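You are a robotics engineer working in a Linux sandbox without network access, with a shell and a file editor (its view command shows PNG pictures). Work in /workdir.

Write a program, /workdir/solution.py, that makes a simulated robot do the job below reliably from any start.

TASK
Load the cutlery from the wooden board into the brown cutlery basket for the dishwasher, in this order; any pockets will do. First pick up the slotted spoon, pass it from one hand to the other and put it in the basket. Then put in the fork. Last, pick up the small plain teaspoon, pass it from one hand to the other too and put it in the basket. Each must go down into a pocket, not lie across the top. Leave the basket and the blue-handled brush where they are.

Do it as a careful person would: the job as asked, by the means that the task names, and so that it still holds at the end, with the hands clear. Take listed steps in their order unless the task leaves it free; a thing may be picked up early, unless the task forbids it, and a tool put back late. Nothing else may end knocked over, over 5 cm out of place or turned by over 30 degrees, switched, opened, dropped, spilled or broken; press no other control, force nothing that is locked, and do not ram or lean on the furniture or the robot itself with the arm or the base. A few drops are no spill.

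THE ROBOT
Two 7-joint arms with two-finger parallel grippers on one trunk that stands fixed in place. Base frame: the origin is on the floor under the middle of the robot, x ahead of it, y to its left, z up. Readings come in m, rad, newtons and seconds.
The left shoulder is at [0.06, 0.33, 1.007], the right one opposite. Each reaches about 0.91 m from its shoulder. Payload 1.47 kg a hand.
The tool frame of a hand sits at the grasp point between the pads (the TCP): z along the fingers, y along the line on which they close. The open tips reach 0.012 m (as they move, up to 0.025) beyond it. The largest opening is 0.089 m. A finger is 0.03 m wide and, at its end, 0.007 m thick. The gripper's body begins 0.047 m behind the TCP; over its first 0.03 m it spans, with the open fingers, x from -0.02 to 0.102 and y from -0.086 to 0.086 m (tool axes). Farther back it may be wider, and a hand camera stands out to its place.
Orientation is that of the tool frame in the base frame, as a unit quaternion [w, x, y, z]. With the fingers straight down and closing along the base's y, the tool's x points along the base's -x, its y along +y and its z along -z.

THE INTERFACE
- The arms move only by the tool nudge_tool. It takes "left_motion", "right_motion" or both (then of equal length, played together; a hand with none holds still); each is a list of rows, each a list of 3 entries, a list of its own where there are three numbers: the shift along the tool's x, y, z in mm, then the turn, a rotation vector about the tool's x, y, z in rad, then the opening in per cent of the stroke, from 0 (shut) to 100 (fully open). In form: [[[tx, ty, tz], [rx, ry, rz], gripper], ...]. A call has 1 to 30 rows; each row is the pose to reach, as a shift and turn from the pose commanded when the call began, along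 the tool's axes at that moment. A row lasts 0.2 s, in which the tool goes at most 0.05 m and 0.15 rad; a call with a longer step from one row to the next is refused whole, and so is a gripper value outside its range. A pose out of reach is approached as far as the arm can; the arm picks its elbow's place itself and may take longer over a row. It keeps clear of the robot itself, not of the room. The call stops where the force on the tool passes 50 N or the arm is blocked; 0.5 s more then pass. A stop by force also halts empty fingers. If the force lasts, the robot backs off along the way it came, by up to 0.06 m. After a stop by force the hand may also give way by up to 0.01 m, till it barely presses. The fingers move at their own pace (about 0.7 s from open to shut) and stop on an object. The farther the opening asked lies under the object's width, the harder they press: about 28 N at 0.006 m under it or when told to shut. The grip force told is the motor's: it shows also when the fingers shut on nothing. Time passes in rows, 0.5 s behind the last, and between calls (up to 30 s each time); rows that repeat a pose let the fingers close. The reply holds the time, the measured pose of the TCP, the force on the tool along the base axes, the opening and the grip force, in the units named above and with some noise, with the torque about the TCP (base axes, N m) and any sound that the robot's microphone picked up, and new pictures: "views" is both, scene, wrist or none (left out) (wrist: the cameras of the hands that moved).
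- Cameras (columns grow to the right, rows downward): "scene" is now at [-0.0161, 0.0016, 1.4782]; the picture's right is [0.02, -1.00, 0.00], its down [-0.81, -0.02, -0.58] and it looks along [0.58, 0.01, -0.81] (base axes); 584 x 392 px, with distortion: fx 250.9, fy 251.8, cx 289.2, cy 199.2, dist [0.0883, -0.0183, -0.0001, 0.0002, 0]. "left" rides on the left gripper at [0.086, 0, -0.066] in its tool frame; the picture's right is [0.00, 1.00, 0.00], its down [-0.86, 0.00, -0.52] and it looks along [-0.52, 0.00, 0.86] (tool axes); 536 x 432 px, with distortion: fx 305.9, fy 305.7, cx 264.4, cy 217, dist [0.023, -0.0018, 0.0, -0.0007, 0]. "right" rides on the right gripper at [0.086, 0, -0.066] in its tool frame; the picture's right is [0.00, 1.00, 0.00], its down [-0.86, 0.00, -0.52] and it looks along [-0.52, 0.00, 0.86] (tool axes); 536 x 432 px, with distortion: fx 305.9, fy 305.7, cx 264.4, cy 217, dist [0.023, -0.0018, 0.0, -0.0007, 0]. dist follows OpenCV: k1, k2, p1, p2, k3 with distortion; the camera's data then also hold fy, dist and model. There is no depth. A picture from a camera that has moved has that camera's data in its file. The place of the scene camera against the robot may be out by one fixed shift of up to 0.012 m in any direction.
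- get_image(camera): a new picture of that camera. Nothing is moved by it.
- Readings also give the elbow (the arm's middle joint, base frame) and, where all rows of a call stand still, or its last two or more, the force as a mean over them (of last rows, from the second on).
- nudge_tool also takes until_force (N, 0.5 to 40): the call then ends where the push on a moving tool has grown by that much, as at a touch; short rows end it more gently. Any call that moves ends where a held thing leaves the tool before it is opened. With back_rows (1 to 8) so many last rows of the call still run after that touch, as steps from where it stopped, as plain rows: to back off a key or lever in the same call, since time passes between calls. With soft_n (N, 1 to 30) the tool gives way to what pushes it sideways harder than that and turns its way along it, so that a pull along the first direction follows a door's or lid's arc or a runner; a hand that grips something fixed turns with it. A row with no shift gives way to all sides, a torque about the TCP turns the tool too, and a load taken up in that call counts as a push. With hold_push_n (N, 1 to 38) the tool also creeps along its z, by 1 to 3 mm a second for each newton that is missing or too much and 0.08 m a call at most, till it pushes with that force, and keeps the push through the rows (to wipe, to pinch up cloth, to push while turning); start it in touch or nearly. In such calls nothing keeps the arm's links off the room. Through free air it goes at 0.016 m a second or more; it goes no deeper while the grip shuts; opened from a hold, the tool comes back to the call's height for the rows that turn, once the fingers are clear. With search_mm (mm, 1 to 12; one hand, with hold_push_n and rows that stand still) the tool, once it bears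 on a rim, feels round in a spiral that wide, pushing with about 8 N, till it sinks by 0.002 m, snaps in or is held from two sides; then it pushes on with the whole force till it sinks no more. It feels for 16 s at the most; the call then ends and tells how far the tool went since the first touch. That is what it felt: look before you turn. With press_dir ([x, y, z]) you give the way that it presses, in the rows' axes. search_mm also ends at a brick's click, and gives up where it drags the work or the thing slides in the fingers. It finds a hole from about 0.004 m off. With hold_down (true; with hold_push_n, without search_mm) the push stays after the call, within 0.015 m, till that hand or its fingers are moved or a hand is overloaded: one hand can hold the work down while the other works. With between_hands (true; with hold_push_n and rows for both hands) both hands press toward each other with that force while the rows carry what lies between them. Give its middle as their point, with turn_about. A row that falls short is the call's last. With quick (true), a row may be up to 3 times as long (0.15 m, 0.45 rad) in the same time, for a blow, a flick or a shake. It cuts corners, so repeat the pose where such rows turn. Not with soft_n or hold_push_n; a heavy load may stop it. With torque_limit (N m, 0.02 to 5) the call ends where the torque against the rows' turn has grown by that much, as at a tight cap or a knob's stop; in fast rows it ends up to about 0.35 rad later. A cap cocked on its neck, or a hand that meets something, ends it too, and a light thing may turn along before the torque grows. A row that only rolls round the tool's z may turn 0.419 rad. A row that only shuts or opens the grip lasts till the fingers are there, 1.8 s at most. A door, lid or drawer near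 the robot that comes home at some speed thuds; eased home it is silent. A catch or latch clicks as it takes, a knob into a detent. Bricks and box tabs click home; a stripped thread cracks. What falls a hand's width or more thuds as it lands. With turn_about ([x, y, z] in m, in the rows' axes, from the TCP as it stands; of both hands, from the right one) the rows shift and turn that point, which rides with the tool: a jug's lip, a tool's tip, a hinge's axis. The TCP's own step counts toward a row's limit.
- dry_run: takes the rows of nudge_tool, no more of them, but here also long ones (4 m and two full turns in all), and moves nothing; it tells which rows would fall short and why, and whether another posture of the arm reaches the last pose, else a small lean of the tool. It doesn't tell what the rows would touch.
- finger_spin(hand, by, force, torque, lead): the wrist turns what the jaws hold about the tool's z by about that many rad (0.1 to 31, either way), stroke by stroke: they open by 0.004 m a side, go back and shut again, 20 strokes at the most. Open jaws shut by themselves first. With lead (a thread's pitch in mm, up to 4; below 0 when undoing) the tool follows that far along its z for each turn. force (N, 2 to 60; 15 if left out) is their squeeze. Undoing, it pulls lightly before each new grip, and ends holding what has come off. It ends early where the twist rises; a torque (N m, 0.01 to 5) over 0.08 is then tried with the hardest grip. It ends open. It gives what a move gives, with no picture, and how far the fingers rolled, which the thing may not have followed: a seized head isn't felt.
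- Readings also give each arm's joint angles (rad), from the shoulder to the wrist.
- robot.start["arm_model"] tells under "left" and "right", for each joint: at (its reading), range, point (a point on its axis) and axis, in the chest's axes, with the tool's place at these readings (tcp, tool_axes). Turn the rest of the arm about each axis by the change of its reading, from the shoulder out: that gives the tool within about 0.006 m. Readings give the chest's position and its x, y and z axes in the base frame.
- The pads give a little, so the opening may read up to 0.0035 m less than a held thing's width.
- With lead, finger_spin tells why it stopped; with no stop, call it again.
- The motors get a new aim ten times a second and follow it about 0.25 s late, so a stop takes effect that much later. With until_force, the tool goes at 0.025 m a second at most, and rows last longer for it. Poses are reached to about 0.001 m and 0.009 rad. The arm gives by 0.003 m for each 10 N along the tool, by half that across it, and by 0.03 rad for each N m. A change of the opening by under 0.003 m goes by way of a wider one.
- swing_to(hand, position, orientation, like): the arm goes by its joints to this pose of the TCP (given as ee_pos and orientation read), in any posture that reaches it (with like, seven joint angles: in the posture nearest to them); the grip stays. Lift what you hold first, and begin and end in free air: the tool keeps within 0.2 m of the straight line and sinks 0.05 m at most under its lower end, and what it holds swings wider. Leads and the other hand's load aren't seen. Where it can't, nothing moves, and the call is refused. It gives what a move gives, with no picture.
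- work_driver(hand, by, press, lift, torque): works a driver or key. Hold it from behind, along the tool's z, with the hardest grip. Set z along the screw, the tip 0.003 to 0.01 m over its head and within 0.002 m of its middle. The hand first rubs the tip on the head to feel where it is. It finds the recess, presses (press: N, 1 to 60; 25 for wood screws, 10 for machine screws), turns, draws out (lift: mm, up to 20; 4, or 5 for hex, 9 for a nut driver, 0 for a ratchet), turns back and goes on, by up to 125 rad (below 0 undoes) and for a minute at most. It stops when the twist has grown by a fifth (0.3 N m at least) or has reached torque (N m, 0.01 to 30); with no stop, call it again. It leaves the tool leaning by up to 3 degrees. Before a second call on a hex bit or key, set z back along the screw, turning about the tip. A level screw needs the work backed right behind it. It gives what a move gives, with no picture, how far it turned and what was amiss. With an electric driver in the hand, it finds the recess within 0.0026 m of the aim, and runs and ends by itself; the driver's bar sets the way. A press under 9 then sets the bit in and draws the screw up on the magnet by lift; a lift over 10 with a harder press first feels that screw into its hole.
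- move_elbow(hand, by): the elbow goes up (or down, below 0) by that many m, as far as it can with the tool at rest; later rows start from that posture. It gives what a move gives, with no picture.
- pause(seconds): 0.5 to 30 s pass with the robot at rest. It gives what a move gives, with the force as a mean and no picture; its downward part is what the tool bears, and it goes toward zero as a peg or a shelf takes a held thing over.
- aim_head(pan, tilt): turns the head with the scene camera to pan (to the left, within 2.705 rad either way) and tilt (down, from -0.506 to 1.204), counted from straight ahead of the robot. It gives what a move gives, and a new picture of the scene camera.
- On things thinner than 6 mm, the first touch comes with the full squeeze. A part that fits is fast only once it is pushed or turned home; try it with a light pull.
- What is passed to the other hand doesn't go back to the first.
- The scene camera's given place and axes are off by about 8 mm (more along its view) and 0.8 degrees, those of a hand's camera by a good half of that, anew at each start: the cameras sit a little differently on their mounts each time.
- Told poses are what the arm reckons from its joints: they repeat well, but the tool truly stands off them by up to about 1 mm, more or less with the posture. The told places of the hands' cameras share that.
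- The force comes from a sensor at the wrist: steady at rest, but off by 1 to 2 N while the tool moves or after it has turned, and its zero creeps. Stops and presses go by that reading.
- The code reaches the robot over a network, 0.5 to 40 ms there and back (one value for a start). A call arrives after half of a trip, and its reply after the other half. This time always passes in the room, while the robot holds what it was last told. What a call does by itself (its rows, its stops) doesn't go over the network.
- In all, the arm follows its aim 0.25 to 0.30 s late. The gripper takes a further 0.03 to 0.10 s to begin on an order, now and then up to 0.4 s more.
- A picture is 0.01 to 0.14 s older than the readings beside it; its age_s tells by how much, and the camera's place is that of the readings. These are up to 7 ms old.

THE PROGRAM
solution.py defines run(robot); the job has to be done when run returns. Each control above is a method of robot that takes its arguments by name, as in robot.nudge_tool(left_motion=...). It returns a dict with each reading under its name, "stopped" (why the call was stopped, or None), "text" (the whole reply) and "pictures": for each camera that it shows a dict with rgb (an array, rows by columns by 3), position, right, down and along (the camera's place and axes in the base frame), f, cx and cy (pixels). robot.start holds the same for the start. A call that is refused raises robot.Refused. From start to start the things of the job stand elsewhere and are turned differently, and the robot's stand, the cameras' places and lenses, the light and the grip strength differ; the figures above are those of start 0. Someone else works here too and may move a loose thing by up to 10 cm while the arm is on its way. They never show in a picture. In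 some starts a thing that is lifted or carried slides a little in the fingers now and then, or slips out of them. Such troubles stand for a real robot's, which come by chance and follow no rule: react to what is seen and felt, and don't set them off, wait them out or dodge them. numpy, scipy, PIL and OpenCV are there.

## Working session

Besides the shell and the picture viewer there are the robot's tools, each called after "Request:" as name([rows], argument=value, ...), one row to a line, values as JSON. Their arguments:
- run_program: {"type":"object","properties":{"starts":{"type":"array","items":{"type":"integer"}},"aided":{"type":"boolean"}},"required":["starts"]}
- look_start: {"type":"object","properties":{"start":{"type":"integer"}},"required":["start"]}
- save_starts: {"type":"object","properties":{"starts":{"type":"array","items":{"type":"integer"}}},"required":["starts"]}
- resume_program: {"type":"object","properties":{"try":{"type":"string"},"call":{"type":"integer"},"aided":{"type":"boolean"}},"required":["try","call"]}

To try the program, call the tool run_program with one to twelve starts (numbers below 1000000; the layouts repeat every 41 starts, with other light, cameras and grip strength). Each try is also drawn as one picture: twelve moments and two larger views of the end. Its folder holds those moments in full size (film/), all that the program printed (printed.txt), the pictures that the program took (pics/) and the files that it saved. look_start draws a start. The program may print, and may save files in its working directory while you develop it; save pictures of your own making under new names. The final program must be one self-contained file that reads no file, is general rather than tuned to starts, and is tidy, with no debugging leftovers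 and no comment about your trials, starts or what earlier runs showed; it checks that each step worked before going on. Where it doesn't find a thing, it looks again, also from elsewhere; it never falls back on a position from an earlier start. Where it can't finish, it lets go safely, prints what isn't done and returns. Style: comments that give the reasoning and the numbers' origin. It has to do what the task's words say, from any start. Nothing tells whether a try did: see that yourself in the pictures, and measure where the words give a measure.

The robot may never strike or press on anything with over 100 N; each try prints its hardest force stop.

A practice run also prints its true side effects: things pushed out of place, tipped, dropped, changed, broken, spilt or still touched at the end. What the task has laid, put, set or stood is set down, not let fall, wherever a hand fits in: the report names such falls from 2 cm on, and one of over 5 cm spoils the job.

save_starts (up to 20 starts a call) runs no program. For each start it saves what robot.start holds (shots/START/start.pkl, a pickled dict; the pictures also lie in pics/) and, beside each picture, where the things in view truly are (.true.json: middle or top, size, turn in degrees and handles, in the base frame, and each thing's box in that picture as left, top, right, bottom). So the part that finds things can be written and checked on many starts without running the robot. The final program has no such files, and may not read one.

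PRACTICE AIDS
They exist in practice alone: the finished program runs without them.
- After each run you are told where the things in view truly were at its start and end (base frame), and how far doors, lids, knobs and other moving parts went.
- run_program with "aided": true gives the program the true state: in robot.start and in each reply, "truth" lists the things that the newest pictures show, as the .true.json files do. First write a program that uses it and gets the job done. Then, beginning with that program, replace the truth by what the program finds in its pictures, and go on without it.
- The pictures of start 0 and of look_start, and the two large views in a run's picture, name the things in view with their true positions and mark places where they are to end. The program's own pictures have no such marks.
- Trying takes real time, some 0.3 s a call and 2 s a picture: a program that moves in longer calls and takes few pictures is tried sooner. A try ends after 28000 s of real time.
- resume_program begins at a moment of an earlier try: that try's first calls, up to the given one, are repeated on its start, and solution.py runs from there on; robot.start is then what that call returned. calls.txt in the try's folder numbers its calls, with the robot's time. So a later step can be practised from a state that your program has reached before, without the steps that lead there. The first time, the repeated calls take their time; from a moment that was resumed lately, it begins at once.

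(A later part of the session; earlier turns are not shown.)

```bash
cd /workdir; cat src/30_vision.py
```

```text
# ------------------------------------------------------------------------------------------
# Seeing. Colours give a map, from 0 to 1, of where a kind of thing is in a picture (NaN where
# the picture cannot tell). A known outline is searched for in that map and then fitted to it.
# ------------------------------------------------------------------------------------------

def ramp(values, zero, one):
    return np.clip((values - zero) / (one - zero), 0, 1)


def blurred(image, sigma):
    return cv2.GaussianBlur(np.float32(image), (0, 0), sigma)


def colour_cast(rgb, known):
    """A camera's tint, from the commonest hue of what is bright and nearly grey in its picture.

    With hardly any grey in view, the tint known so far stands."""
    pixels = blurred(rgb, 1.5).reshape(-1, 3)
    pixels = pixels[(pixels.min(axis=1) > 60) & (pixels.max(axis=1) < 250)]
    warmth = np.log(pixels[:, 0] / pixels[:, 2])
    counts, edges = np.histogram(warmth, 26, (-0.3, 0.22))  # wood is 0.5 warmer than grey
    grey = pixels[np.abs(warmth - edges[counts.argmax()] - 0.01) < 0.04]
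    return np.median(grey / grey[:, 1:2], axis=0) if len(grey) > 0.05 * rgb[..., 0].size else known


def surroundings(image, valid, size):
    """The median of the valid pixels within a window this many pixels wide."""
    small, weight = (cv2.resize(np.float32(layer), None, fx=15 / size, fy=15 / size,
                                interpolation=cv2.INTER_AREA) for layer in (image * valid, valid))
    small = np.pad(np.where(weight > 0.5, small / (weight + 1e-6), np.nan), 7,
                   constant_values=np.nan)
    windows = np.sort(sliding_window_view(small, (15, 15)).reshape(*weight.shape, -1))
    middle = np.isfinite(windows).sum(axis=2, keepdims=True) // 2  # NaN sorts last
    return cv2.resize(np.nan_to_num(np.take_along_axis(windows, middle, 2)), image.shape[::-1])


class Picture:
    def __init__(self, data, pose, cast):
        self.data, self.pose = data, pose
        self.rgb = blurred(data["rgb"] / cast, 0.6)
        self.hidden = np.zeros(self.rgb.shape[:2], bool)  # by the camera's own hand

    def project(self, points):
        return project(self.data, apply(inv(self.pose), points))

    def covered_by(self, points, margin=0):
        """The pixels within the points' convex hull, widened by so many pixels."""
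        mask = np.zeros(self.hidden.shape, np.uint8)
        hull = cv2.convexHull(np.int32(np.round(self.project(points))))
        cv2.fillConvexPoly(mask, hull, 1)
        return cv2.dilate(mask, np.ones((2 * margin + 1,) * 2)) > 0

    def seen(self, evidence):
        return np.float32(np.where(self.hidden, np.nan, evidence))

    def _hues(self):
        red, green, blue = np.moveaxis(np.log(blurred(self.rgb, 0.8) + 3), 2, 0)
        return red - green, green - blue

    # Measured with the tint removed: log(red / green) is 0.18 on wood and basket alike, and
    # log(green / blue) 0.34 on wood and 0.19 on the basket. Green reads 120 to 180 on wood,
    # 40 to 70 on the basket's walls and up to 120 on its rim.

    def wood(self):
        redness, yellowness = self._hues()
        return self.seen(ramp(redness + yellowness, 0.1, 0.3) * ramp(self.rgb[..., 1], 70, 100))

    def basket(self):
        redness, yellowness = self._hues()
        woodiness = blurred(self.rgb[..., 1], 1.0) + 200 * (yellowness - redness)
        brown = ramp(redness + yellowness, 0.12, 0.26) * ramp(woodiness, 150, 120)
        # Closing fills the holes in its walls.
        return self.seen(cv2.morphologyEx(np.float32(brown), cv2.MORPH_CLOSE, np.ones((5, 5))))

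    def dark(self):
        return np.float32(ramp(self.rgb[..., 0], 170, 30))

    def blue(self):
        return self.seen(ramp(sum(self._hues()), -0.3, -0.5))

    def steel(self, counter):
        """Steel is grey on the board, and darker or brighter than the counter off it."""
        size = 0.11 * self.data["f"] / (self.pose[2, 3] - counter.level)  # twice a spoon's bowl
        free = (self.blue() < 0.3) & ~self.covered_by(apply(counter.basket, BASKET.corners), 3)
        on = free & self.covered_by(apply(counter.board, rectangle(BOARD.half - 0.002)))
        off = free & ~self.covered_by(apply(counter.board, BOARD.corners), 3)
        yellow, light = self.rgb[..., 0] - self.rgb[..., 2], self.rgb.mean(axis=2)
        greyness = 1 - yellow / np.maximum(surroundings(yellow, on, size), 25)
        usual = surroundings(light, off, size)
        off &= usual > 90  # the counter reads 110 and more even in shadow, the floor under 75
        oddness = np.abs(light - usual) / (0.25 * usual + 25)
        return np.float32(np.clip(np.where(on, greyness, np.where(off, oddness, np.nan)), 0, 1))


def project(lens, points):
    """Pixels of points given in a camera's frame, by OpenCV's lens model."""
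    x, y = np.moveaxis(points[..., :2] / np.maximum(points[..., 2:], 0.005), -1, 0)
    k1, k2, p1, p2, k3 = lens.get("dist", np.zeros(5))
    r2 = x * x + y * y
    inside = np.minimum(r2, 4)  # the model holds only about as far as the picture reaches
    stretch = 1 + inside * (k1 + inside * (k2 + inside * k3))
    u = x * stretch + (r2 < 4) * (2 * p1 * x * y + p2 * (r2 + 2 * x * x))
    v = y * stretch + (r2 < 4) * (2 * p2 * x * y + p1 * (r2 + 2 * y * y))
    return np.stack([lens["f"] * u + lens["cx"], lens.get("fy", lens["f"]) * v + lens["cy"]], -1)


def sample(evidence, pixels):
    return cv2.remap(evidence, np.float32(pixels), None, cv2.INTER_LINEAR, borderValue=np.nan)


def plan_grid(centre, half, spacing):
    """Points of a level plane, rows along y and columns along x."""
    steps = np.arange(-half, half, spacing)
    x, y = np.meshgrid(steps, steps)
    return np.dstack([x, y, 0 * x]) + centre


def search(plan, grid, outline, yaws, edge, count):
    """The best places of a closed outline in a map seen from above, as poses of its frame.

    The template is positive inside the outline and negative outside, to about `edge` from it."""
    spacing = grid[0, 1, 0] - grid[0, 0, 0]
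    reach = int((norm(outline[:, :2], axis=1).max() + 2.5 * edge) / spacing)
    known = np.isfinite(plan)
    plan = np.nan_to_num(plan)
    plan = known * (plan - blurred(plan, edge / spacing) / (blurred(known, edge / spacing) + 1e-3))
    plan = np.pad(blurred(plan, 0.25 * edge / spacing), reach)
    found = []
    for yaw in yaws:
        shape = np.zeros((2 * reach + 1,) * 2, np.uint8)
        corners = apply(turn(Z * yaw), outline)[:, :2] / spacing + reach
        cv2.fillPoly(shape, [np.int32(16 * corners)], 1, shift=4)
        match = cv2.matchTemplate(plan, np.float32(shape), cv2.TM_CCORR)
        for _ in range(2):
            _, score, _, (column, row) = cv2.minMaxLoc(match)
            found.append((score, yaw, grid[row, column]))
            cv2.circle(match, (column, row), reach // 3, 0, -1)
    best = []
    for _, yaw, place in sorted(found, key=lambda entry: -entry[0]):
        if all(norm(place - other) > 0.02 or abs(wrap(yaw - angle)) > 0.3 for angle, other in best):
            best.append((yaw, place))
    return [shift(place) @ turn(Z * yaw) for yaw, place in best[:count]]


def edge_contrasts(outline, pose, picture, evidence, offsets):
    """Points of the outline, their outward normals in the picture, and how much the evidence
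    falls off across the outline if that is moved outward by each offset (pixels)."""
    lines = [apply(pose, line) for line in outline(apply(inv(pose), picture.pose[:3, 3]))]
    starts, ends = (np.vstack([line[cut] for line in lines]) for cut in (np.s_[:-1], np.s_[1:]))
    a, b = picture.project(starts), picture.project(ends)
    normals = unit(b - a)[:, ::-1] * [-1, 1]
    inner, outer = (sample(evidence, (a + b)[:, None] / 2
                           + normals[:, None] * (offsets + side)[:, None]) for side in (-1.5, 1.5))
    return (starts + ends) / 2, normals, inner - outer


def agreement(outline, pose, picture, evidence):
    """How much of the outline shows in the evidence, from 0 to 1. A fifth may be hidden."""
    contrast = edge_contrasts(outline, pose, picture, evidence, np.array([-1.0, 0, 1]))[2]
    shown = ramp(contrast.max(axis=1), 0.08, 0.35)
    return np.nansum(shown) / max(np.isfinite(shown).sum(), 0.8 * len(shown))


def fit(outline, pose, views, freedom, pivot=np.zeros(3), reach=12):
    """Move a pose until its outline lies on the edges in the (picture, evidence) views.

    Each point looks up to `reach` pixels along its normal for an edge; then the pose takes a
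    least squares step toward those. The freedom is how far it may be expected to be off: along
    (m) and about (rad) the base's axes. Returns the pose and its mean agreement."""
    nudges = [shift(1e-4 * axis) for axis in (X, Y, Z)] + [turn(1e-4 * axis) for axis in (X, Y, Z)]
    freedom, gone = np.array(freedom), np.zeros(6)
    for span in np.geomspace(reach, 2, 9):
        offsets = np.linspace(-span, span, 2 * int(max(span, 8)) + 1)
        centre = apply(pose, pivot)
        slopes, misses, weights = [], [], []
        for picture, evidence in views:
            points, normals, contrast = edge_contrasts(outline, pose, picture, evidence, offsets)
            contrast = np.nan_to_num(contrast) * (1 - 0.4 * (offsets / span) ** 2)
            misses.append(offsets[contrast.argmax(axis=1)])
            weights.append(ramp(contrast.max(axis=1), 0.1, 0.4))
            moved = picture.project([apply(nudge, points - centre) + centre for nudge in nudges])
            slopes.append(((moved - picture.project(points)) * normals).sum(axis=2).T / 1e-4)
        slopes, misses, weights = np.vstack(slopes) * freedom, np.hstack(misses), np.hstack(weights)
        step = np.zeros(6)
        for scale in (1.0, 0.5, 0.3):  # points that disagree with the rest lose their say
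            say = slopes.T * weights / (1 + ((misses - slopes @ step) / (scale * span)) ** 2) ** 2
            # Some 20 neighbouring points err together, so the first guess weighs as 20 of them.
            step = np.linalg.solve(say @ slopes + (20 + 4 * span**2) * np.eye(6),
                                   say @ misses - 20 * gone)
        gone += step
        step *= freedom
        pose = shift(centre + step[:3]) @ turn(step[3:]) @ shift(-centre) @ pose
    return pose, np.mean([agreement(outline, pose, *view) for view in views])


def find_box(box, picture, evidence, centre, within, unsure):
    """The pose of a box near the centre, whose height is `unsure` by so much, and its agreement.

    A place is within the box only if it shows so at both the top's and the foot's height."""
    grid = plan_grid(centre, within, 0.008)
    plan = np.minimum(*(sample(evidence, picture.project(grid - drop * Z))
                        for drop in (0, box.height)))
    guesses = search(plan, grid, rectangle(box.foot_half), degrees(*range(0, 180, 3)),
                     box.half.min(), 3)
    return max((fit(box.outline, guess, [(picture, evidence)], (0.05, 0.05, unsure, 0, 0, 0.2),
                    reach=30) for guess in guesses), key=lambda entry: entry[1])


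def likeness(piece, pose, picture, evidence):
    """The correlation of the piece's silhouette with the evidence up to 2 cm around it."""
    eye = apply(inv(pose), picture.pose[:3, 3])
    pixels = picture.project(apply(pose, piece.outline(eye)[0]))
    corners = [np.int32(16 * pixels)]
    shape = cv2.fillPoly(np.zeros(evidence.shape, np.uint8), corners, 1, shift=4)
    band = int(0.04 * picture.data["f"] / norm(eye - piece.middle))
    near = np.isfinite(evidence) & (cv2.polylines(shape.copy(), corners, True, 1, band, shift=4) > 0)
    shown = np.isfinite(sample(evidence, pixels[None])).mean()
    if shown < 0.3:
        return 0.0
    return np.corrcoef(blurred(shape, 1)[near], evidence[near])[0, 1] * min(shown / 0.75, 1)


def piece_guesses(piece, views, centre, within):
    """Poses that the piece may have near the centre, as (likeness, piece, pose).

    After a fall it may lie face up, face down or on either side, so all four are tried."""
    picture, evidence = views[0]
    grid = plan_grid(centre, within, 0.002)
    plan = sample(evidence, picture.project(grid))
    tilt = 0.15 if len(views) > 1 else 0.03  # one view cannot tell how it is tilted
    for rolls in ((0, np.pi), (np.pi / 2,), (-np.pi / 2,)):
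        rests = [turn(X * roll) @ shift(-piece.middle) for roll in rolls]
        outline = apply(rests[0], piece.outline(apply(inv(rests[0]), 10 * Z))[0])
        places = search(plan, grid, outline, degrees(*range(0, 360, 5)), 0.008, 3)
        for place, rest in itertools.product(places, rests):
            pose, _ = fit(piece.outline, place @ rest, views, (0.02, 0.02, 0.007, tilt, tilt, 0.2),
                          piece.middle)
            yield np.mean([likeness(piece, pose, *view) for view in views]), piece, pose


def find_pieces(pieces, views, centre, within):
    """The poses of those of the pieces that the views show.

    The pieces are much alike, so the best match of all goes first and uses up its pixels."""
    found = {}
    while len(found) < len(pieces):
        score, piece, pose = max((guess for other in pieces if other not in found
                                  for guess in piece_guesses(other, views, centre, within)),
                                 key=lambda guess: guess[0])
        if score < 0.7:
            break
        found[piece] = pose
        for picture, evidence in views:
            evidence[picture.covered_by(apply(pose, piece.points), 3)] = np.nan
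    return found


def told_pose(data):
    pose = shift(data["position"])
    axes = np.column_stack([data["right"], data["down"], data["along"]])
    pose[:3, :3] = Rotation.from_matrix(axes).as_matrix()
    return pose


class HandCamera:
    """The camera on a hand. It sits up to 1 cm off its told place, more than a grip forgives,
    so it finds its true place from where it sees the hand's own open fingers."""

    def __init__(self, arm):
        self.arm = arm
        self.lens = self._shoot()
        self.told_mount = self.mount = inv(arm.pose) @ told_pose(self.lens)
        self.cast = colour_cast(self.lens["rgb"], np.ones(3))
        self.fingers = 1.0  # what was dark in all pictures so far, whatever the background
        self.calibrated = False

    def _shoot(self):
        return self.arm.robot.get_image(camera=self.arm.side)["pictures"][self.arm.side]

    def _calibrate(self, data):
        picture = Picture(data, self.told_mount, self.cast)
        self.fingers = np.minimum(self.fingers, picture.dark())
        tool, seen = fit(finger_outline, np.eye(4), [(picture, self.fingers)],
                         (0.01, 0.01, 0.01, 0, 0, 0), reach=40)
        if seen > 0.8:  # one finger alone gives 0.5
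            self.mount, self.calibrated = inv(tool) @ self.told_mount, True

    def blind(self, opening):
        """The pixels that the fingers, their links and what they hold cover."""
        picture = Picture(self.lens, self.mount, self.cast)
        parts = [box_points(box[None]) for box in hand_boxes(opening)[:6]] + [self.arm.load]
        return np.any([picture.covered_by(part, 5) for part in parts if len(part)], axis=0)

    def picture(self):
        data = self._shoot()
        self.cast = colour_cast(data["rgb"], self.cast)
        if self.arm.opening > STROKE - 0.001:
            self._calibrate(data)
        picture = Picture(data, self.arm.pose @ self.mount, self.cast)
        picture.hidden = self.blind(self.arm.opening)
        return picture


def finger_outline(_eye):
    """The edges of the fully open fingers that the hand's camera sees against the background."""
    inner, outer, tip = STROKE / 2, STROKE / 2 + 0.0065, 0.0115
    edges = np.array([[(-PAD_HALF, inner, -0.02), (-PAD_HALF, inner, 0.008)],
                      [(-0.011, inner, tip), (0.011, inner, tip)],
                      [(0.014, inner + 0.002, tip), (0.014, outer, tip)],
                      [(PAD_HALF, outer, 0.008), (PAD_HALF, outer, -0.005)]])
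    return [along(edge, 0.0005) for edge in [*edges[:, ::-1], *edges * [1, -1, 1]]]
```

```bash
cd /workdir; cat src/40_arm.py src/50_plan.py
```

```text
# ------------------------------------------------------------------------------------------
# One arm: what it can reach, and how it is moved.
# ------------------------------------------------------------------------------------------

class Setback(Exception):
    """A step did not work as planned."""


class Postponed(Setback):
    """A move was not begun, so what a hand holds sits in it as before."""


Posture = namedtuple("Posture", "elbow wrist twist bend roll")


class Arm:
    ROW_STEP, ROW_TURN, ROWS = 0.04, 0.13, 30  # nudge_tool allows 0.05 m, 0.15 rad and 30 rows

    def __init__(self, robot, side, readings):
        self.robot, self.side, self.readings = robot, side, readings
        self.asked = STROKE              # the opening last asked for
        self.piece = self.hold = None    # what it holds, and the pose of that in the tool frame
        self.lost_at = None              # where the tool was when it last lost a piece
        self.barred = []                 # goals that it has failed to reach
        self.camera = HandCamera(self)
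        model = robot.start["arm_model"][side]
        points, axes = np.array(model["point"]), np.array(model["axis"])
        chest_axes = np.array(robot.start["chest axes"])
        self.shoulder = robot.start["chest position"] + points[0] @ chest_axes
        self.upper_arm = norm(points[3] - points[0])
        self.forearm = norm(points[4] - points[3])
        # The forearm is cranked: it rolls about an axis at an angle to the line elbow - wrist.
        self.crank = np.arccos(abs(axes[4] @ unit(points[4] - points[3])))
        to_tcp = model["tcp"] - points[4]
        self.hand_length = abs(to_tcp @ axes[6])
        self.wrist_offset = norm(np.cross(to_tcp, axes[6]))
        self.roll_sense = np.sign(axes[6] @ model["tool_axes"][2])  # the arms mirror each other

    # -- readings

    @property
    def pose(self):
        w, x, y, z = self.readings[self.side + "_orientation"]
        pose = shift(self.readings[self.side + "_ee_pos"])
        pose[:3, :3] = Rotation.from_quat([x, y, z, w]).as_matrix()
        return pose

    @property
    def opening(self):
        return self.readings[self.side + "_grip_width"]

    @property
    def joints(self):
        return self.readings[self.side + "_joint angles"]

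    @property
    def load(self):
        """Points of the held piece, in the tool frame."""
        return apply(self.hold, self.piece.points) if self.piece else NOTHING

    def check_hold(self):
        if self.piece and self.opening < EMPTY:
            self.piece, self.lost_at = None, self.pose[:3, 3]
            raise Setback(f"it slipped out of the {self.side} hand")

    # -- reach

    def posture(self, poses):
        """Elbow, wrist, and the angles of joints 5 to 7 at tool poses, with the elbow up."""
        tool_x, tool_y, tool_z, tcp = np.moveaxis(poses[..., :3, :], -1, 0)
        wrist = top = tcp - self.hand_length * tool_z
        for _ in range(3):  # the wrist's offset depends on the forearm's direction, and back
            span = norm(wrist - self.shoulder, axis=-1, keepdims=True)
            out = (wrist - self.shoulder) / span
            up = unit(Z - out[..., 2:] * out)
            cosine = (span**2 + self.forearm**2 - self.upper_arm**2) / (2 * span * self.forearm)
            dip = np.arccos(np.clip(cosine, -1, 1))
            axis = np.cos(dip + self.crank) * out - np.sin(dip + self.crank) * up
            wrist = top - self.wrist_offset * unit(axis - dot(axis, tool_z)[..., None] * tool_z)
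        elbow = wrist - self.forearm * (np.cos(dip) * out - np.sin(dip) * up)
        level = np.cross(up, out)
        twist = np.arctan2(dot(level, tool_z), dot(np.cross(level, axis), tool_z))
        bend = np.arccos(np.clip(dot(axis, tool_z), -1, 1))
        roll = np.arctan2(-dot(axis, tool_y), dot(axis, tool_x))
        return Posture(elbow, wrist, twist, bend, roll)

    def strain(self, poses):
        """How near tool poses are to the arm's limits; infinite for those beyond them."""
        _, wrist, twist, bend, roll = self.posture(poses)
        span = wrist - self.shoulder
        failures = sum((norm(poses[..., :3, 3] - goal[:3, 3], axis=-1) < 0.08)
                       & (norm(poses - goal, axis=(-2, -1)) < 0.6) for goal in self.barred)
        return (penalty(norm(span, axis=-1) / (self.upper_arm + self.forearm), 0.92, 0.985)
                + penalty(norm(span[..., :2], axis=-1), 0.27, 0.17)  # cramped over its shoulder
                + penalty(abs(twist), 1.7, 2.5)                      # joint 5 ends at 3.05
                + penalty(bend, 0.8, 0.4)                            # the wrist is singular at 0
                + penalty(bend, 2.3, 2.7)                            # and folded up at pi
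                + penalty(abs(roll), 2.4, 3.0)                       # joint 7 ends at 3.05
                + 2 * failures)                                      # within 8 cm and 25 degrees

    def gap(self, poses, opening, points):
        """The least distance of hand and forearm from the points, over all these tool poses."""
        poses, boxes, gaps = np.reshape(poses, (-1, 4, 4)), hand_boxes(opening), []
        for pose in poses:
            gaps.append(gap_to_boxes(boxes, apply(inv(pose), points)))
            if gaps[-1] == 0:
                return 0.0
        for pose, elbow, wrist in zip(poses, *self.posture(poses)[:2]):
            gaps += [gap_to_line(end, wrist, points) - LINK_RADIUS
                     for end in (elbow, apply(pose, -0.2 * Z))]
        return min(gaps)

    # -- moves

    def _motion(self, poses):
        """The poses as the rows that nudge_tool and dry_run take."""
        rows, angle = [], np.zeros(3)
        for step in inv(self.pose) @ np.array(poses):
            short = turn_of(step)  # past half a turn, it has to go on the long way round
            angle = min((short, short - 2 * np.pi * unit(short)), key=lambda way: norm(way - angle))
            rows.append([(1000 * step[:3, 3]).tolist(), angle.tolist(),
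                         float(np.clip(100 * self.asked / STROKE, 0, 100))])
        return {self.side + "_motion": rows}

    def _nudge(self, poses, **options):
        """Send one row for each pose; tell why the call was stopped, if it was."""
        self.readings.update(self.robot.nudge_tool(**self._motion(poses), **options))
        self.check_hold()
        return self.readings["stopped"]

    def _rows_apart(self, start, goal, step=ROW_STEP):
        way = inv(start) @ goal
        return max(norm(way[:3, 3]) / step, norm(turn_of(way)) / self.ROW_TURN)

    def _follow(self, goals, step, **options):
        """Go through the poses on straight lines, and check the arrival unless it was stopped."""
        poses = []
        for start, goal in zip((self.pose, *goals), goals):
            way, count = inv(start) @ goal, int(self._rows_apart(start, goal, step)) + 1
            poses += [start @ shift(way[:3, 3] * part) @ turn(turn_of(way) * part)
                      for part in np.arange(1, count + 1) / count]
        for first in range(0, len(poses), self.ROWS):
            rows = poses[first:first + self.ROWS]
            stopped = self._nudge(rows, **options)
            if stopped:
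                return stopped
            miss = inv(self.pose) @ rows[-1]
            if norm(miss[:3, 3]) > 0.008 or norm(turn_of(miss)) > 0.018:  # what a row can make up
                self.barred.append(goals[-1])
                raise Setback(f"the {self.side} hand fell short of its goal")
        return None

    def move(self, *goals):
        stopped = self._follow(goals, self.ROW_STEP)
        if stopped:
            self.barred.append(goals[-1])
            raise Setback(stopped)

    def touch(self, *goals, force, step=0.005):
        """Go through the poses slowly until the tool meets something; tell whether it did."""
        return bool(self._follow(goals, step, until_force=force))

    def _sweep(self, goal):
        """Poses on the straight way to the goal. Each of the wrist's joints turns evenly from its
        first angle to its last, so that it meets neither its end nor the singular posture."""
        start = self.pose
        first, last = (np.array(self.posture(pose)[2:]) for pose in (start, goal))
        joint_7 = self.roll_sense * self.joints[6]
        first[2] = joint_7 + wrap(first[2] - joint_7)

        def wrist_turn(part):
            twist, bend, roll = first + part * (last - first)
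            return turn(Z * twist) @ turn(-Y * bend) @ turn(Z * roll)

        forearm = start @ inv(wrist_turn(0))
        way = inv(forearm) @ goal @ inv(wrist_turn(1))

        def poses(count):
            return [forearm @ shift(way[:3, 3] * part) @ turn(turn_of(way) * part)
                    @ wrist_turn(part) for part in np.linspace(0, 1, count + 1)]

        rough = poses(4)
        return poses(int(4.4 * max(map(self._rows_apart, rough, rough[1:]))) + 1)

    def clear_height(self, pose, opening, level, obstacles):
        """The least height of the TCP at which hand, forearm and load pass 2 cm over the level,
        and over all obstacles that are within 3.5 cm of being under them."""
        elbow, wrist = self.posture(pose)[:2]
        hand = apply(pose, np.vstack([box_points(hand_boxes(opening), 3), self.load]))
        links = along([apply(pose, -0.15 * Z), wrist, elbow], 0.04)
        rises = []
        for points, radius in ((hand, 0.0), (links, LINK_RADIUS)):
            near = cdist(points[:, :2], obstacles[:, :2]) < radius + 0.035
            under = np.where(near, obstacles[:, 2], level).max(axis=1, initial=level)
            rises.append((under + radius + 0.02 - points[:, 2]).max())
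        return pose[2, 3] + max(rises)

    def _within_reach(self, pose):
        """The pose, drawn toward the shoulder at its own height if the arm is too short."""
        for _ in range(3):
            span = self.posture(pose).wrist - self.shoulder
            longest = 0.985 * (self.upper_arm + self.forearm)
            excess = norm(span[:2]) - np.sqrt(max(longest**2 - span[2]**2, 0))
            pose = shift(-max(excess, 0) * unit(span * [1, 1, 0])) @ pose
        return pose

    def travel(self, goal, level, obstacles, opening=None):
        """Go to a pose in one arch that keeps over the level and the obstacles."""
        poses, widest = self._sweep(goal), max(self.opening, opening or 0)
        for _ in range(2):  # drawing a pose in may bring it over something higher
            heights = [max(pose[2, 3], self.clear_height(pose, widest, level, obstacles))
                       for pose in poses]
            heights = maximum_filter1d(heights, 3)
            heights = np.minimum(np.maximum.accumulate(heights),
                                 np.maximum.accumulate(heights[::-1])[::-1])
            poses = [self._within_reach(shift((height - pose[2, 3]) * Z) @ pose)
                     for pose, height in zip(poses, heights)]
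        trial = poses[::len(poses) // (self.ROWS - 1) + 1] + [goal]
        if "fall short" in self.robot.dry_run(**self._motion(trial))["text"]:
            self.barred.append(goal)
            raise Postponed(f"the {self.side} arm cannot go the way that was planned")
        self.asked = opening or self.asked
        self.move(*poses, goal)
        self._raise_elbow()

    def _raise_elbow(self):
        """The elbow wanders as the hand travels, but all plans count on its being up."""
        off = self.posture(self.pose).elbow - self.readings[self.side + "_elbow"]
        if off[2] > 0.015:  # it has swung aside by about 20 degrees
            self.readings.update(self.robot.move_elbow(hand=self.side, by=float(off[2])))
            self.check_hold()

    def unwind(self):
        """Joints 1 and 3 stand nearly in line and creep against each other toward their ends.
        A swing on the spot, which needs free air, sets them back."""
        if abs(self.joints[2]) > 0.9:
            with suppress(self.robot.Refused):
                self.readings.update(self.robot.swing_to(
                    hand=self.side, position=self.readings[self.side + "_ee_pos"],
                    orientation=self.readings[self.side + "_orientation"],
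                    like=[0, 0, 0, 1.5, 0, 1.5, 0]))

    def take(self, piece, placed, width, back=0.0):
        """Shut the fingers on a piece that has this pose, drawing the tool back meanwhile."""
        self.asked = 0.0
        self._nudge([self.pose @ shift(-back * Z)] * 5)  # they may start 0.5 s late and take 0.7 s
        if self.opening < EMPTY:
            raise Setback(f"the {self.side} hand shut on nothing")
        if abs(self.opening - width) > 0.005:  # the pads give by up to 3.5 mm
            self.release()
            raise Setback(f"the {self.side} hand did not get the part that it went for")
        self.piece, self.hold = piece, inv(self.pose) @ placed

    def release(self):
        """Open the fingers a little, so that they meet nothing beside them."""
        self.piece, self.asked = None, min(self.opening + RELEASE_PLAY, STROKE)
        self._nudge([self.pose] * 2)


# ------------------------------------------------------------------------------------------
# Planning. Each step weighs a grid of candidate poses and yields the possible ones as tuples
# that begin with their cost, cheapest first. A cost of 1 is about the edge of what is wanted.
# ------------------------------------------------------------------------------------------

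BITE = 0.014          # how far the tips pass a piece where the ground leaves them room
FULL_LEAN = 55 * DEG  # at 65 degrees the back of the hand would touch the board
HOVER = 0.035         # the last stretch to a grip runs along the fingers
TAKE_OPENING = 0.044  # the taking hand leaves 2 cm of play on either face of the handle
TAKE_DEPTH = 0.036    # of the handle between its pads, which are 0.04 m long
TAKE_RUN_UP = 0.06    # it lines up with its tips 2.4 cm short of the handle's end

# A way to pinch a piece: how far from the handle's end, the camera's side (0 is toward the
# head), the tool's lean and cant, and how much wider than the piece the fingers come down.
Grip = namedtuple("Grip", "place side lean cant play")


def in_order(costs, more):
    """Yield (cost, index) from an array of costs; `more(*index)` is the slow part of a cost."""
    waiting = []
    for index in zip(*np.unravel_index(np.argsort(costs, axis=None), np.shape(costs))):
        while waiting and waiting[0][0] <= costs[index]:
            yield heapq.heappop(waiting)
        if np.isinf(costs[index]):
            break
        cost = float(costs[index] + more(*index))
        if np.isfinite(cost):
            heapq.heappush(waiting, (cost, index))
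    yield from sorted(waiting)


def merged(plans):
    return heapq.merge(*plans, key=lambda entry: entry[0])


def cheapest(plan, purpose):
    for entry in plan:
        return entry[1:]
    raise Setback(f"found no way to {purpose}")


def viewpoints(arm, counter, points, distances, like, eye_cost):
    """Tool poses whose camera looks down on the points, as (cost, arm, pose).

    Those are preferred that have the wrist rolled as in the pose `like`."""
    camera, target, obstacles = arm.camera, points.mean(axis=0), counter.skyline()
    opening = arm.opening if arm.piece else STROKE
    sighted = np.float32(~camera.blind(opening))
    aim = unit(Z - 0.15 * Y)  # above the picture's middle, since the fingers fill its foot
    turns = np.array([fingers_down(*angles) for angles in itertools.product(
        degrees(*range(0, 360, 15)), degrees(5, 22, 40, 58), degrees(0, 22, -22))])
    poses = shift(target) @ turns[:, None] @ shift(-apply(camera.mount, np.outer(distances, aim)))
    sights = (poses @ camera.mount)[..., :3, 3] - target
    costs = (arm.strain(poses) + np.arccos(unit(sights)[..., 2] - 1e-9) + 3 * np.array(distances)
             + 0.2 * abs(arm.posture(poses).roll - arm.posture(like).roll))

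    def unseen(*index):
        eye = poses[index] @ camera.mount
        pixels = project(camera.lens, apply(inv(eye), points))
        return 4 * (1 - np.nan_to_num(sample(sighted, pixels[None])).mean()) + eye_cost(eye[:3, 3])

    for cost, index in in_order(costs, unseen):
        if poses[index][2, 3] > arm.clear_height(poses[index], opening, counter.level, obstacles):
            yield cost, arm, poses[index]


def behind_basket(counter, points, eye):
    """The part of the points, which lie on the counter, that the basket hides from the eye."""
    rays = (eye - points) / (eye - points)[:, 2:]
    passing = points + rays * np.linspace(0.02, BASKET.height, 4)[:, None, None]
    return (norm(counter.from_basket(passing), axis=2) == 0).any(axis=0).mean()


def pinch(piece, counter, grip):
    """The tool pose for a grip on a lying piece, the piece's width there, and the tips' bite."""
    lying = counter.lying[piece]
    rear, spot, front = apply(lying, [piece.point(grip.place + k * PAD_HALF) for k in (-1, 0, 1)])
    pose = shift(spot) @ fingers_down(yaw_of(front - rear) + grip.side, grip.lean, grip.cant)
    between = piece.points[np.abs(piece.points[:, 0] - grip.place) < PAD_HALF]
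    across = apply(inv(pose) @ lying, between)[:, 1]
    width = max(np.ptp(across), Piece.THICKNESS)
    opening = width + grip.play
    pose = pose @ shift([0.6 * PAD_HALF * np.sign(grip.lean),  # a leaning pad uses its low corner
                         (across.min() + across.max()) / 2, BITE - tip_reach(opening)])
    tips = apply(pose, box_points(hand_boxes(opening)[:2]))
    too_deep = max(counter.ground(tips) - tips[:, 2].min(), 0) / -pose[2, 2]
    return pose @ shift(-too_deep * Z), width, BITE - too_deep


def grips(arm, piece, counter, places):
    """Ways to pinch a lying piece at the places, the best place first, as (cost, arm, grip)."""
    obstacles = counter.obstacles(but=piece)
    ways = list(itertools.starmap(Grip, itertools.product(
        places, degrees(0, 180), (*degrees(0, 12, -12, 25, -25, 40, -40), FULL_LEAN),
        degrees(0, 10, -10, 22, -22), (0.018, 0.009))))
    costs = np.array([0.15 * places.index(grip.place) + 0.8 * abs(grip.lean) + 3 * abs(grip.cant)
                      + 0.3 * (grip.play < 0.01) for grip in ways])

    def awkwardness(index):
        pose, width, bite = pinch(piece, counter, ways[index])
        poses = pose @ shift([0 * Z, -HOVER * Z])
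        cost = penalty(bite, 0.006, 0.0) + arm.strain(shift([0 * Z, 0.05 * Z]) @ pose).mean()
        if np.isinf(cost):
            return cost
        room = arm.gap(poses, width + ways[index].play, obstacles)
        return cost + 2 * penalty(room, 0.008, 0.0005)

    return ((cost, arm, ways[index]) for cost, (index,) in in_order(costs, awkwardness))


def from_edge(counter, spots):
    """How far the spots lie within the board's long edges; the counter is little deeper."""
    return BOARD.half[1] - abs(apply(inv(counter.board), spots)[..., 1])


def board_spots(counter):
    """Spots on the board to handle a piece over, and their cost. A lost piece skids by up to
    0.2 m, and should neither leave the counter nor lodge against the basket."""
    spots = apply(counter.board, list(itertools.product(
        np.linspace(-0.24, 0.24, 9), np.linspace(-0.1, 0.1, 5), [0])))
    apart = norm(counter.from_basket(spots), axis=1)
    edge = ramp(from_edge(counter, spots), 0.2, 0.05) ** 2
    return spots, 2 * edge + 2 * penalty(apart, 0.25, 0.03)


def placings(piece, hold, counter, dips):
    """Poses of a held piece that just touch the board, with its head dipped by these angles
    and the hand above it, and their costs."""
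    rolled = turn(X * np.arctan2(-hold[2, 1], -hold[2, 2])) @ shift(-piece.middle)
    turns = np.array([turn(Z * heading) @ turn(Y * dip) @ rolled
                      for heading in degrees(*range(0, 360, 20)) for dip in dips])
    turns[:, 2, 3] -= [apply(turned, piece.points)[:, 2].min() for turned in turns]
    spots, costs = board_spots(counter)
    return (shift(spots)[:, None] @ turns).reshape(-1, 4, 4), np.repeat(costs, len(turns))


def taking_pose(piece, side):
    """The tool pose, in the piece's frame, that has the handle flat between the pads and in
    line with the fingers. Held so, the piece reaches far down into a pocket."""
    end, inner = piece.point(0.004), piece.point(TAKE_DEPTH)
    slope = np.arctan2(inner[2] - end[2], inner[0] - end[0])
    return (shift(inner) @ turn(Y * (np.pi / 2 - slope)) @ turn(Z * side * np.pi / 2)
            @ shift(-tip_reach(0) * Z))


def meetings(giver, taker, piece, hold, counter):
    """Places for the hands to meet, as (cost, the giver's pose, the taker's pose relative to it).

    They meet in a V, just over the brush's height: what is lost there does not fall far."""
    obstacles = counter.obstacles(but=piece)
    relatives = np.array([hold @ taking_pose(piece, side) for side in (1, -1)])
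    hand = box_points(hand_boxes(TAKE_OPENING), 6)
    apart = np.array([gap_to_boxes(hand_boxes(0.03), apply(pose, hand)) for pose in relatives])
    placed, costs = placings(piece, hold, counter, degrees(30, 45))
    givings = shift((BRUSH_HEIGHT + 0.01) * Z) @ placed @ inv(hold)
    takings = givings[:, None, None] @ relatives[:, None] @ shift([0 * Z, -TAKE_RUN_UP * Z])
    # What the taker loses, the taker has to reach: 0.7 m with the fingers straight down.
    far = np.maximum(norm(givings[:, :2, 3] - taker.shoulder[:2], axis=1) - 0.55, 0)
    # Each wrist keeps to its own side, or the arms would cross.
    abreast = ((taker.posture(takings[:, :, 0]).wrist - giver.posture(givings).wrist[:, None])
               @ unit(taker.shoulder - giver.shoulder))
    costs = ((costs + giver.strain(givings) + 3 * far)[:, None] + penalty(apart, 0.015, 0.004)
             + taker.strain(takings).max(axis=2) + penalty(abreast, 0.36, 0.2))

    def tightness(place, side):
        room = min(giver.gap(givings[place], 0.03, obstacles),
                   taker.gap(takings[place, side], TAKE_OPENING, obstacles))
        return penalty(room, 0.04, 0.012)

    return ((cost, givings[place], relatives[side])
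            for cost, (place, side) in in_order(costs, tightness))


def rests(arm, arms, counter, lean):
    """Tool poses that lay the held piece on the board, as (cost, pose).

    It is to lie where each of the arms can pinch its handle with this lean."""
    obstacles, opening = counter.obstacles(), arm.opening + RELEASE_PLAY
    placed, costs = placings(arm.piece, arm.hold, counter, degrees(0, 15, -15, 30))
    poses = placed @ inv(arm.hold)
    lowest = np.minimum((poses[:, 2, :3] @ box_points(hand_boxes(opening)).T).min(axis=1)
                        + poses[:, 2, 3], arm.posture(poses).wrist[:, 2] - LINK_RADIUS)
    poses[:, 2, 3] += np.maximum(counter.level - lowest, 0)
    falls = (poses @ arm.hold @ shift(arm.piece.middle))[:, 2, 3] - counter.level
    handle = arm.piece.point(0.04)
    pinches = np.array([shift(apply(pose, handle)) @ fingers_down(yaw_of(pose[:, 0]), lean)
                        for pose in placed]) @ shift(-HOVER * Z)
    costs = (costs + arm.strain(poses) + 60 * falls + sum(other.strain(pinches) for other in arms)
             + 0.1 * norm(poses - arm.pose, axis=(1, 2)))

    def tightness(index):
        beside = cdist(apply(poses[index], arm.load)[:, :2], obstacles[:, :2]).min()
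        room = min(beside, arm.gap(poses[index], opening, obstacles),
                   *(other.gap(pinches[index], opening, obstacles) for other in arms))
        return 2 * penalty(room, 0.05, 0.01)

    return ((cost, poses[index]) for cost, index in in_order(costs, tightness))


def lowerings(arm, piece, hold, opening, counter, limit=np.inf):
    """Ways down into a free pocket, as (cost, pocket, tool poses in the basket's frame).

    The poses have the piece's foot over the rim, just over it, well down, and at its deepest."""
    obstacles = counter.obstacles(but=piece)
    top, foot = sorted(apply(hold, [piece.point(0), piece.point(piece.length)]),
                       key=lambda end: norm(end - tip_reach(0) * Z))
    points, (x, y, z) = apply(hold, piece.points), unit(foot - top)
    paths, costs = [], []
    for yaw, tilt in itertools.product(degrees(*range(0, 360, 15)), degrees(*range(-30, 31, 10))):
        turned = fingers_down(yaw, tilt - np.arctan2(x, z), np.arcsin(y)) @ shift(-foot)
        # The foot enters in the pocket's middle. If the piece is tilted, the foot drifts
        # to one side on its way down by as much as the part at the rim does to the other.
        sink = 0.5 * np.tan(tilt) * turn(Z * yaw)[:3, 0] - Z
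        for short in (0.0, 0.012, 0.024):  # of the floor, where the rim is in the hand's way
            depth = POCKET_DEPTH - short
            paths.append(shift([0.03 * Z, 0.01 * Z, 0.7 * depth * sink, depth * sink]) @ turned)
            inside = np.vstack([apply(pose, points) for pose in paths[-1][2:]])
            play = (POCKET_HALF - np.abs(inside[inside[:, 2] < 0, :2])).min()
            costs.append(0.3 * abs(tilt) + 70 * short + penalty(play, 0.022, 0.002))
    paths = shift(POCKETS)[:, None, None] @ np.array(paths)
    taken = np.isin(np.arange(len(POCKETS)), list(counter.loaded.values()))
    # One end of the basket may jut out over the counter's edge, where a touch would tip it.
    jutting = 3 * ramp(from_edge(counter, apply(counter.basket, POCKETS)), 0.15, -0.05) ** 2
    risks = np.where(taken, np.inf, jutting)
    costs = risks[:, None] + costs + arm.strain(counter.basket @ paths[:, :, ::3]).max(axis=2)
    costs[costs > limit] = np.inf

    def tightness(pocket, way):
        room = arm.gap(counter.basket @ paths[pocket, way, [3, 2]], opening + RELEASE_PLAY, obstacles)
        return 2 * penalty(room, 0.018, 0.003)

    return ((cost, int(index[0]), paths[index]) for cost, index in in_order(costs, tightness))


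def stagings(arm, goal, counter):
    """Tool poses low over the board that are already turned like the goal, as (cost, pose)."""
    obstacles = counter.skyline()
    spots, costs = board_spots(counter)
    poses = shift(spots - min(apply(goal, arm.load), key=lambda point: point[2])) @ goal
    way = sum(norm(poses[:, :3, 3] - end[:3, 3], axis=1) for end in (arm.pose, goal))

    def strain_when_clear(index):
        poses[index, 2, 3] = arm.clear_height(poses[index], arm.opening, counter.level, obstacles)
        return arm.strain(poses[index])

    return ((cost, poses[index]) for cost, index in in_order(costs + 2 * way, strain_when_clear))
```

```bash
cd /workdir; for f in mk.sh harness.py sum.py show.py j1.py p1.py ed.py mont.py; do echo "#### $f"; cat dev/$f; done; ls runs | tail -20
```

```text
#### mk.sh
#!/bin/sh
cd /workdir && cat src/*.py > dev/sol.py && cat src/*.py dev/harness.py $1 > solution.py && python3 -c "import solution" && rm -rf __pycache__
#### harness.py


# ======================= dev harness =======================
import pickle, time, traceback, functools, builtins
OUT=[]; REC=[None]
def print(*a):
    r=REC[0]; OUT.append(f"[{len(r.log)-1 if r else 0} t={r.t if r else 0:.0f}] "+' '.join(map(str,a))+'\n')
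class Rec:
    def __init__(s,r): s._r=r; s.start=r.start; s.Refused=r.Refused; s.log=[('start',{},r.start)]; s.T={}; s.t=0; s.notes=[]; s.note(r.start)
    def note(s,rep):
        for t in rep.get('truth',[]): s.T[t['name']]=t
        s.t=rep.get('t',s.t)
    def __getattr__(s,n):
        f=getattr(s._r,n)
        def g(**kw):
            if n=='nudge_tool': inject(s,kw)
            rep=f(**kw); s.log.append((n,kw,rep)); s.note(rep); return rep
        return g
INJECT=[0.0,0]; JOB=[None]
def inject(s,kw):
    j=JOB[0]; a=j and j.holder()
    if 'rng' not in vars(s): s.rng=np.random.default_rng(int(s.start['pictures']['scene']['rgb'].sum())); s.drops={}
    rows=a and kw.get(a.side+'_motion')
    if rows and len(rows)>7 and 'until_force' not in kw and s.drops.get((a,a.piece),0)<INJECT[1] and s.rng.random()<INJECT[0]:
        k=s.rng.integers(0,len(rows)-3); s.drops[a,a.piece]=s.drops.get((a,a.piece),0)+1
        del rows[k+6:]
        rows+=[list(rows[-1]) for _ in range(min(k+9,30)-len(rows))]
        for r in rows[k:-3]: r[2]=100*(a.opening+0.012)/STROKE
        print('  . INJECT',a.side,k)
_ji=Job.__init__
def _jinit(s,r): _ji(s,r); JOB[0]=s
Job.__init__=_jinit
def traced(owner,name,show=None):
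    f=getattr(owner,name) if not isinstance(owner,dict) else owner[name]
    @functools.wraps(f)
    def g(*a,**k):
        t0=time.process_time(); r=f(*a,**k)
        print('  .',name,show(r,*a,**k) if show else '',f'cpu={time.process_time()-t0:.1f}'); return r
    if isinstance(owner,dict): owner[name]=g
    else: setattr(owner,name,g)
def mm(v): return np.round(np.asarray(v)*1000).astype(int).tolist()
def pstr(P): return f"{mm(P[:3,3])} yaw {yaw_of(P[:,0])/DEG:.1f}"
def _pieces(r,job,pics,centre,within):
    import copy
    c=job.counter
    REC[0].notes.append(('pieces',len(REC[0].log)-1,[(p.data,p.pose,p.hidden,p._cast) for p in pics],c.board.copy(),c.basket.copy(),centre,within,[p.name for p in PIECES if p not in c.loaded],copy.deepcopy(REC[0].T)))
    s=f"views {len(pics)}"
    for p,P in r.items():
        t=REC[0].T.get(p.name); m=apply(P,p.middle)
        s+=f" | {p.name[:4]} {mm(m)} yaw {yaw_of(P[:,0])/DEG:.0f} pitch {np.arcsin(P[2,0])/DEG:.0f} roll {np.arctan2(P[2,1],P[2,2])/DEG:.0f}"
        if t: s+=f" err {mm(m-t['centre'])} {wrap(yaw_of(P[:,0])-t['yaw']*DEG)/DEG:.0f} tilt {t['tilt']}"
    return s
_pi=Picture.__init__
def _pinit(s,data,pose,cast): _pi(s,data,pose,cast); s._cast=cast
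Picture.__init__=_pinit
traced(globals(),'find_box',lambda r,*a:f"{pstr(r[0])} seen {r[1]:.2f}")
traced(Job,'note_pieces',_pieces)
traced(Job,'survey',lambda r,j:f"board {pstr(j.counter.board)} basket {pstr(j.counter.basket)} TRUE {[(t['centre'],t['yaw']) for n,t in REC[0].T.items() if 'board' in n or 'basket' in n]}")
traced(Job,'choose_grip',lambda r,j,p:f"{r[0].side} place {r[1].place} side/lean/cant {np.round(np.array(r[1][1:4])/DEG).tolist()} play {r[1].play}")
traced(Arm,'take',lambda r,a,p,*x:f"{a.side} {p.name} w={a.opening*1000:.1f} at {mm(a.pose[:3,3])}")
traced(Arm,'touch',lambda r,a,*g,**k:f"{a.side} hit={r} left {mm((inv(a.pose)@g[-1])[:3,3])} w={a.opening*1000:.1f}")
for n in ('pass_over','lay_down','turn_upright'): traced(Job,n)
traced(Job,'put_in',lambda r,j,a:str({p.name:k for p,k in j.counter.loaded.items()}))
def _mb(r,j):
    REC[0].notes.append(('basket',len(REC[0].log)-1,(r.data,r.pose,r.hidden,r._cast),j.counter.basket.copy(),{p.name:k for p,k in j.counter.loaded.items()})); return ''
traced(Job,'measure_basket',_mb)
def _ll(r,j,a,p):
    import copy
    REC[0].notes.append(('hover',len(REC[0].log)-1,(r.data,r.pose,r.hidden,r._cast),j.counter.board.copy(),j.counter.basket.copy(),p.name,j.counter.lying[p].copy(),copy.deepcopy(REC[0].T))); return ''
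traced(Job,'last_look',_ll)
def _hp(r,j,rep):
    if j.counter: REC[0].notes.append(('head',len(REC[0].log)-1,(r.data,r.pose,r.hidden,r._cast),j.counter.basket.copy()))
    return ''
traced(Job,'head_picture',_hp)
_run=run
def run(robot):
    REC[0]=robot=Rec(robot)
    try: _run(robot)
    except Exception: print(traceback.format_exc())
    finally:
        print('END cpu',round(time.process_time()))
        pickle.dump((robot.log,robot.notes),open('log.pkl','wb')); open('out.txt','w').write(''.join(OUT))
#### sum.py
import itertools,sys,glob,re
# compact view of runs: setbacks and key numbers
for pat in sys.argv[1:]:
  for d in sorted(glob.glob(f'/workdir/runs/{pat}_start*'),key=lambda s:int(s.split('start')[-1])):
    try: L=open(d+'/out.txt').read().splitlines()
    except FileNotFoundError: L=open(d+'/printed.txt').read().splitlines()
    errs=[max(map(abs,eval(e)[:2])) for l in L if 'views 2' in l for e in re.findall(r'err (\[[^\]]*\])',l)]
    g=[re.sub(r'\.0|side/lean/cant |place |play 0.018| cpu.*','',l.split('choose_grip ')[1]).replace('right','R').replace('left','L').replace(' ','') for l in L if 'choose_grip' in l]
    print(d.split('/')[-1],L[-1] if L else '','in',sum(l.endswith(': in the basket') for l in L),'maxerr',max(errs,default=None),' '.join(k for k,_ in itertools.groupby(g)))
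    last=None
    for l in L[:-1]:
        if '  . ' in l or l.endswith(': in the basket') or l.startswith(' ') or not l: continue
        m=l.split('] ',1)[-1]
        if m==last: print(' '+l.split(' ')[0][1:],end='')
        else: print(('\n' if last else '')+'     ',l[:170],end='')
        last=m
    if last: print()
#### show.py
import pickle,sys,numpy as np
L=pickle.load(open(f'/workdir/runs/{sys.argv[1]}/log.pkl','rb'))[0]
a,b=int(sys.argv[2]),int(sys.argv[3]); name=sys.argv[4] if len(sys.argv)>4 else None
for i,(n,kw,r) in enumerate(L):
    if not a<=i<=b: continue
    h='left' if 'left_motion' in kw or kw.get('hand')=='left' else 'right'
    s=f"{i} {n[:5]} "+str({k:(len(v) if k.endswith('motion') else v) for k,v in kw.items()})
    if 't' in r: s+=f" t={r['t']} p={r[h+'_ee_pos']} w={r[h+'_grip_width']} g={r[h+'_grasp_force']} F={r[h+'_wrist_force']} q={np.round(r[h+'_joint angles'],1).tolist()}"
    ex={k[:60]:str(v)[:150] for k,v in r.items() if 'joints allow' not in k and not k.startswith(('stopped in','left_','right_','chest','head','t','pictures','arm_model')) and v is not None}
    if ex: s+=' '+str(ex)
    if name: s+=' '+str([(t['centre'],t['yaw'],t['tilt']) for t in r.get('truth',[]) if t['name'].startswith(name)])
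    print(s)
#### j1.py
from t4 import *
import sys,types
def load(run):
    L,N=pickle.load(open(f'../runs/{run}/log.pkl','rb'))
    rb=types.SimpleNamespace(start=L[0][2],get_image=lambda camera:L[0][2])
    return L,N,{h:Arm(rb,h,dict(L[0][2])) for h in('left','right')}
if __name__=='__main__':
  L,N,A=load(sys.argv[1]); h=sys.argv[2]; a,b=int(sys.argv[3]),int(sys.argv[4])
  for i,(n,kw,r) in enumerate(L):
    if a<=i<=b and (len(kw.get(h+'_motion',[]))>5 or kw.get('hand')==h) and 't' in r:
        P=toolpose(r,h); e,w,bend,roll=A[h].posture(P)[:4]
        print(i,n[:5],len(kw.get(h+'_motion',[])),np.round(P[:3,3],2),'z',np.round(P[:3,2],1),'q',np.round(r[h+'_joint angles'],1),'de',np.round(r[h+'_elbow']-e,2),round(bend,1),round(roll,1))
#### p1.py
from j1 import *
def world(i):
    s,T=start(i)
    rb=types.SimpleNamespace(start=s,get_image=lambda camera:s)
    j=Job(rb)
    B=shift([*T['large wooden board']['centre'][:2],0.88])@turn(Z*np.pi/2); K=shift([*T['cutlery basket']['centre'][:2],1.001])@turn(Z*(T['cutlery basket']['yaw']+90)*DEG)
    j.counter=c=Counter(B,K)
    b=T.get('dish brush',{'centre':[B[0,3],B[1,3]-0.13]})['centre']
    c.brush=np.array([(b[0]+x,b[1]+y,0.92) for x in np.arange(-0.12,0.12,0.006) for y in(-0.012,-0.006,0,0.006,0.012)])
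    return j,T
def lie(p,xy,yaw,roll=0):
    P=turn(Z*yaw)@turn(X*roll)
    if roll: P=turn(Z*yaw)@turn(-Y*{'fork':0.1,'teaspoon':0.11,'slotted spoon':0.095}[p.name])@turn(X*roll)
    P=shift([*xy,0])@P@shift(-p.middle); P[2,3]+=0.881-apply(P,p.points)[:,2].min(); return P
def describe(j,p):
    c=j.counter; t0=time.time()
    try: arm,g,ok=j.choose_grip(p)
    except Setback as e: return str(e)
    t=time.time()-t0; pose,w,bite=pinch(p,c,g); s=f"{arm.side[0]} {g.place} {np.round(np.array(g[1:4])/DEG).astype(int)} bite {bite*1000:.0f} total {j.least:.1f} cpu {t:.0f}"
    if not ok:
        if j.laid_down: return s+' STUCK'
        arm.piece,arm.hold=p,inv(pose)@c.lying.pop(p); arm.readings[arm.side+'_grip_width']=w; t0=time.time()
        cost,P=next(rests(arm,[j.taker],c,FULL_LEAN*(p in j.passed))); c.lying[p]=P@arm.hold; j.laid_down=p; arm.piece=None
        return f"{g.place} REST {cost:.1f} {np.round(apply(c.lying[p],p.middle)[:2],2)} {yaw_of(c.lying[p][:,0])/DEG:.0f} cpu {t:.0f}+{time.time()-t0:.0f} -> "+describe(j,p)
    if not j.awaits_passing(p):
      for cost,k,path in itertools.islice(lowerings(arm,p,inv(pose)@c.lying[p],w,c),1):
        pts=apply(path[3]@inv(pose)@c.lying[p],p.points); d=unit(pts[1]-pts[-2])
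        s+=f" low {cost:.1f} short {(pts[:,2].min()+POCKET_DEPTH)*1000:.0f} tilt {np.arccos(abs(d[2]))/DEG:.0f} tool {np.arccos(-path[3][2,2])/DEG:.0f}"
    return s
if __name__=='__main__':
    rng=np.random.default_rng(int(sys.argv[2])); p=PIECES[int(sys.argv[1])]
    for i in range(0,20):
        j,T=world(i); c=j.counter; j.passed={q for q in PIECES if q.to_pass}
        ks=np.argsort(norm(apply(c.basket,POCKETS)-c.board[:3,3],axis=1)+rng.random(8)*0.3)
        c.loaded={q:int(k) for q,k in zip(PIECES[:PIECES.index(p)],ks)}
        xy=[min(c.board[0,3],0.6)+rng.normal()*0.05,c.basket[1,3]-0.33+rng.normal()*0.05]; yaw=rng.uniform(-180,180); roll=np.pi*(rng.random()<0.4)
        c.lying[p]=lie(p,xy,yaw*DEG,roll)
        print(i,np.round(xy,2),round(yaw),'dn' if roll else 'up',describe(j,p),flush=True)
#### ed.py
def sub(f,a,b):
    f='/workdir/'+f; s=open(f).read(); assert s.count(a)==1,(f,a,s.count(a)); open(f,'w').write(s.replace(a,b))
def between(f,a,b,new):
    f='/workdir/'+f; s=open(f).read(); i=s.index(a); j=s.index(b,i) if b else len(s); open(f,'w').write(s[:i]+new+s[j:])
#### mont.py
import sys,cv2,numpy as np,os
def mont(ims,cols,out,labels=None,scale=1.0):
    ims=[cv2.imread(i) if isinstance(i,str) else i.copy() for i in ims]
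    ims=[cv2.cvtColor(i,cv2.COLOR_GRAY2BGR) if i.ndim==2 else i for i in ims]
    if scale!=1: ims=[cv2.resize(i,None,fx=scale,fy=scale,interpolation=cv2.INTER_AREA if scale<1 else cv2.INTER_CUBIC) for i in ims]
    h=max(i.shape[0] for i in ims); w=max(i.shape[1] for i in ims)
    rows=(len(ims)+cols-1)//cols
    M=np.zeros((rows*h,cols*w,3),np.uint8)
    for k,i in enumerate(ims):
        if labels: cv2.putText(i,str(labels[k]),(3,14),0,0.5,(0,0,255),1)
        M[k//cols*h:k//cols*h+i.shape[0],k%cols*w:k%cols*w+i.shape[1]]=i
    cv2.imwrite(out,M)
if __name__=='__main__':
    fs=sys.argv[3:]
    mont(fs,int(sys.argv[1]),'/workdir/tmp/m.png',[os.path.basename(f)[:-4] for f in fs],float(sys.argv[2]))
011_start1
011_start2
011_start7
012_start10
013_start1
014_start0
014_start2
014_start42
014_start6
014_start7
014_start8
015_start0
016_start11
016_start12
016_start13
016_start14
016_start2
016_start42
016_start7
016_start8
```

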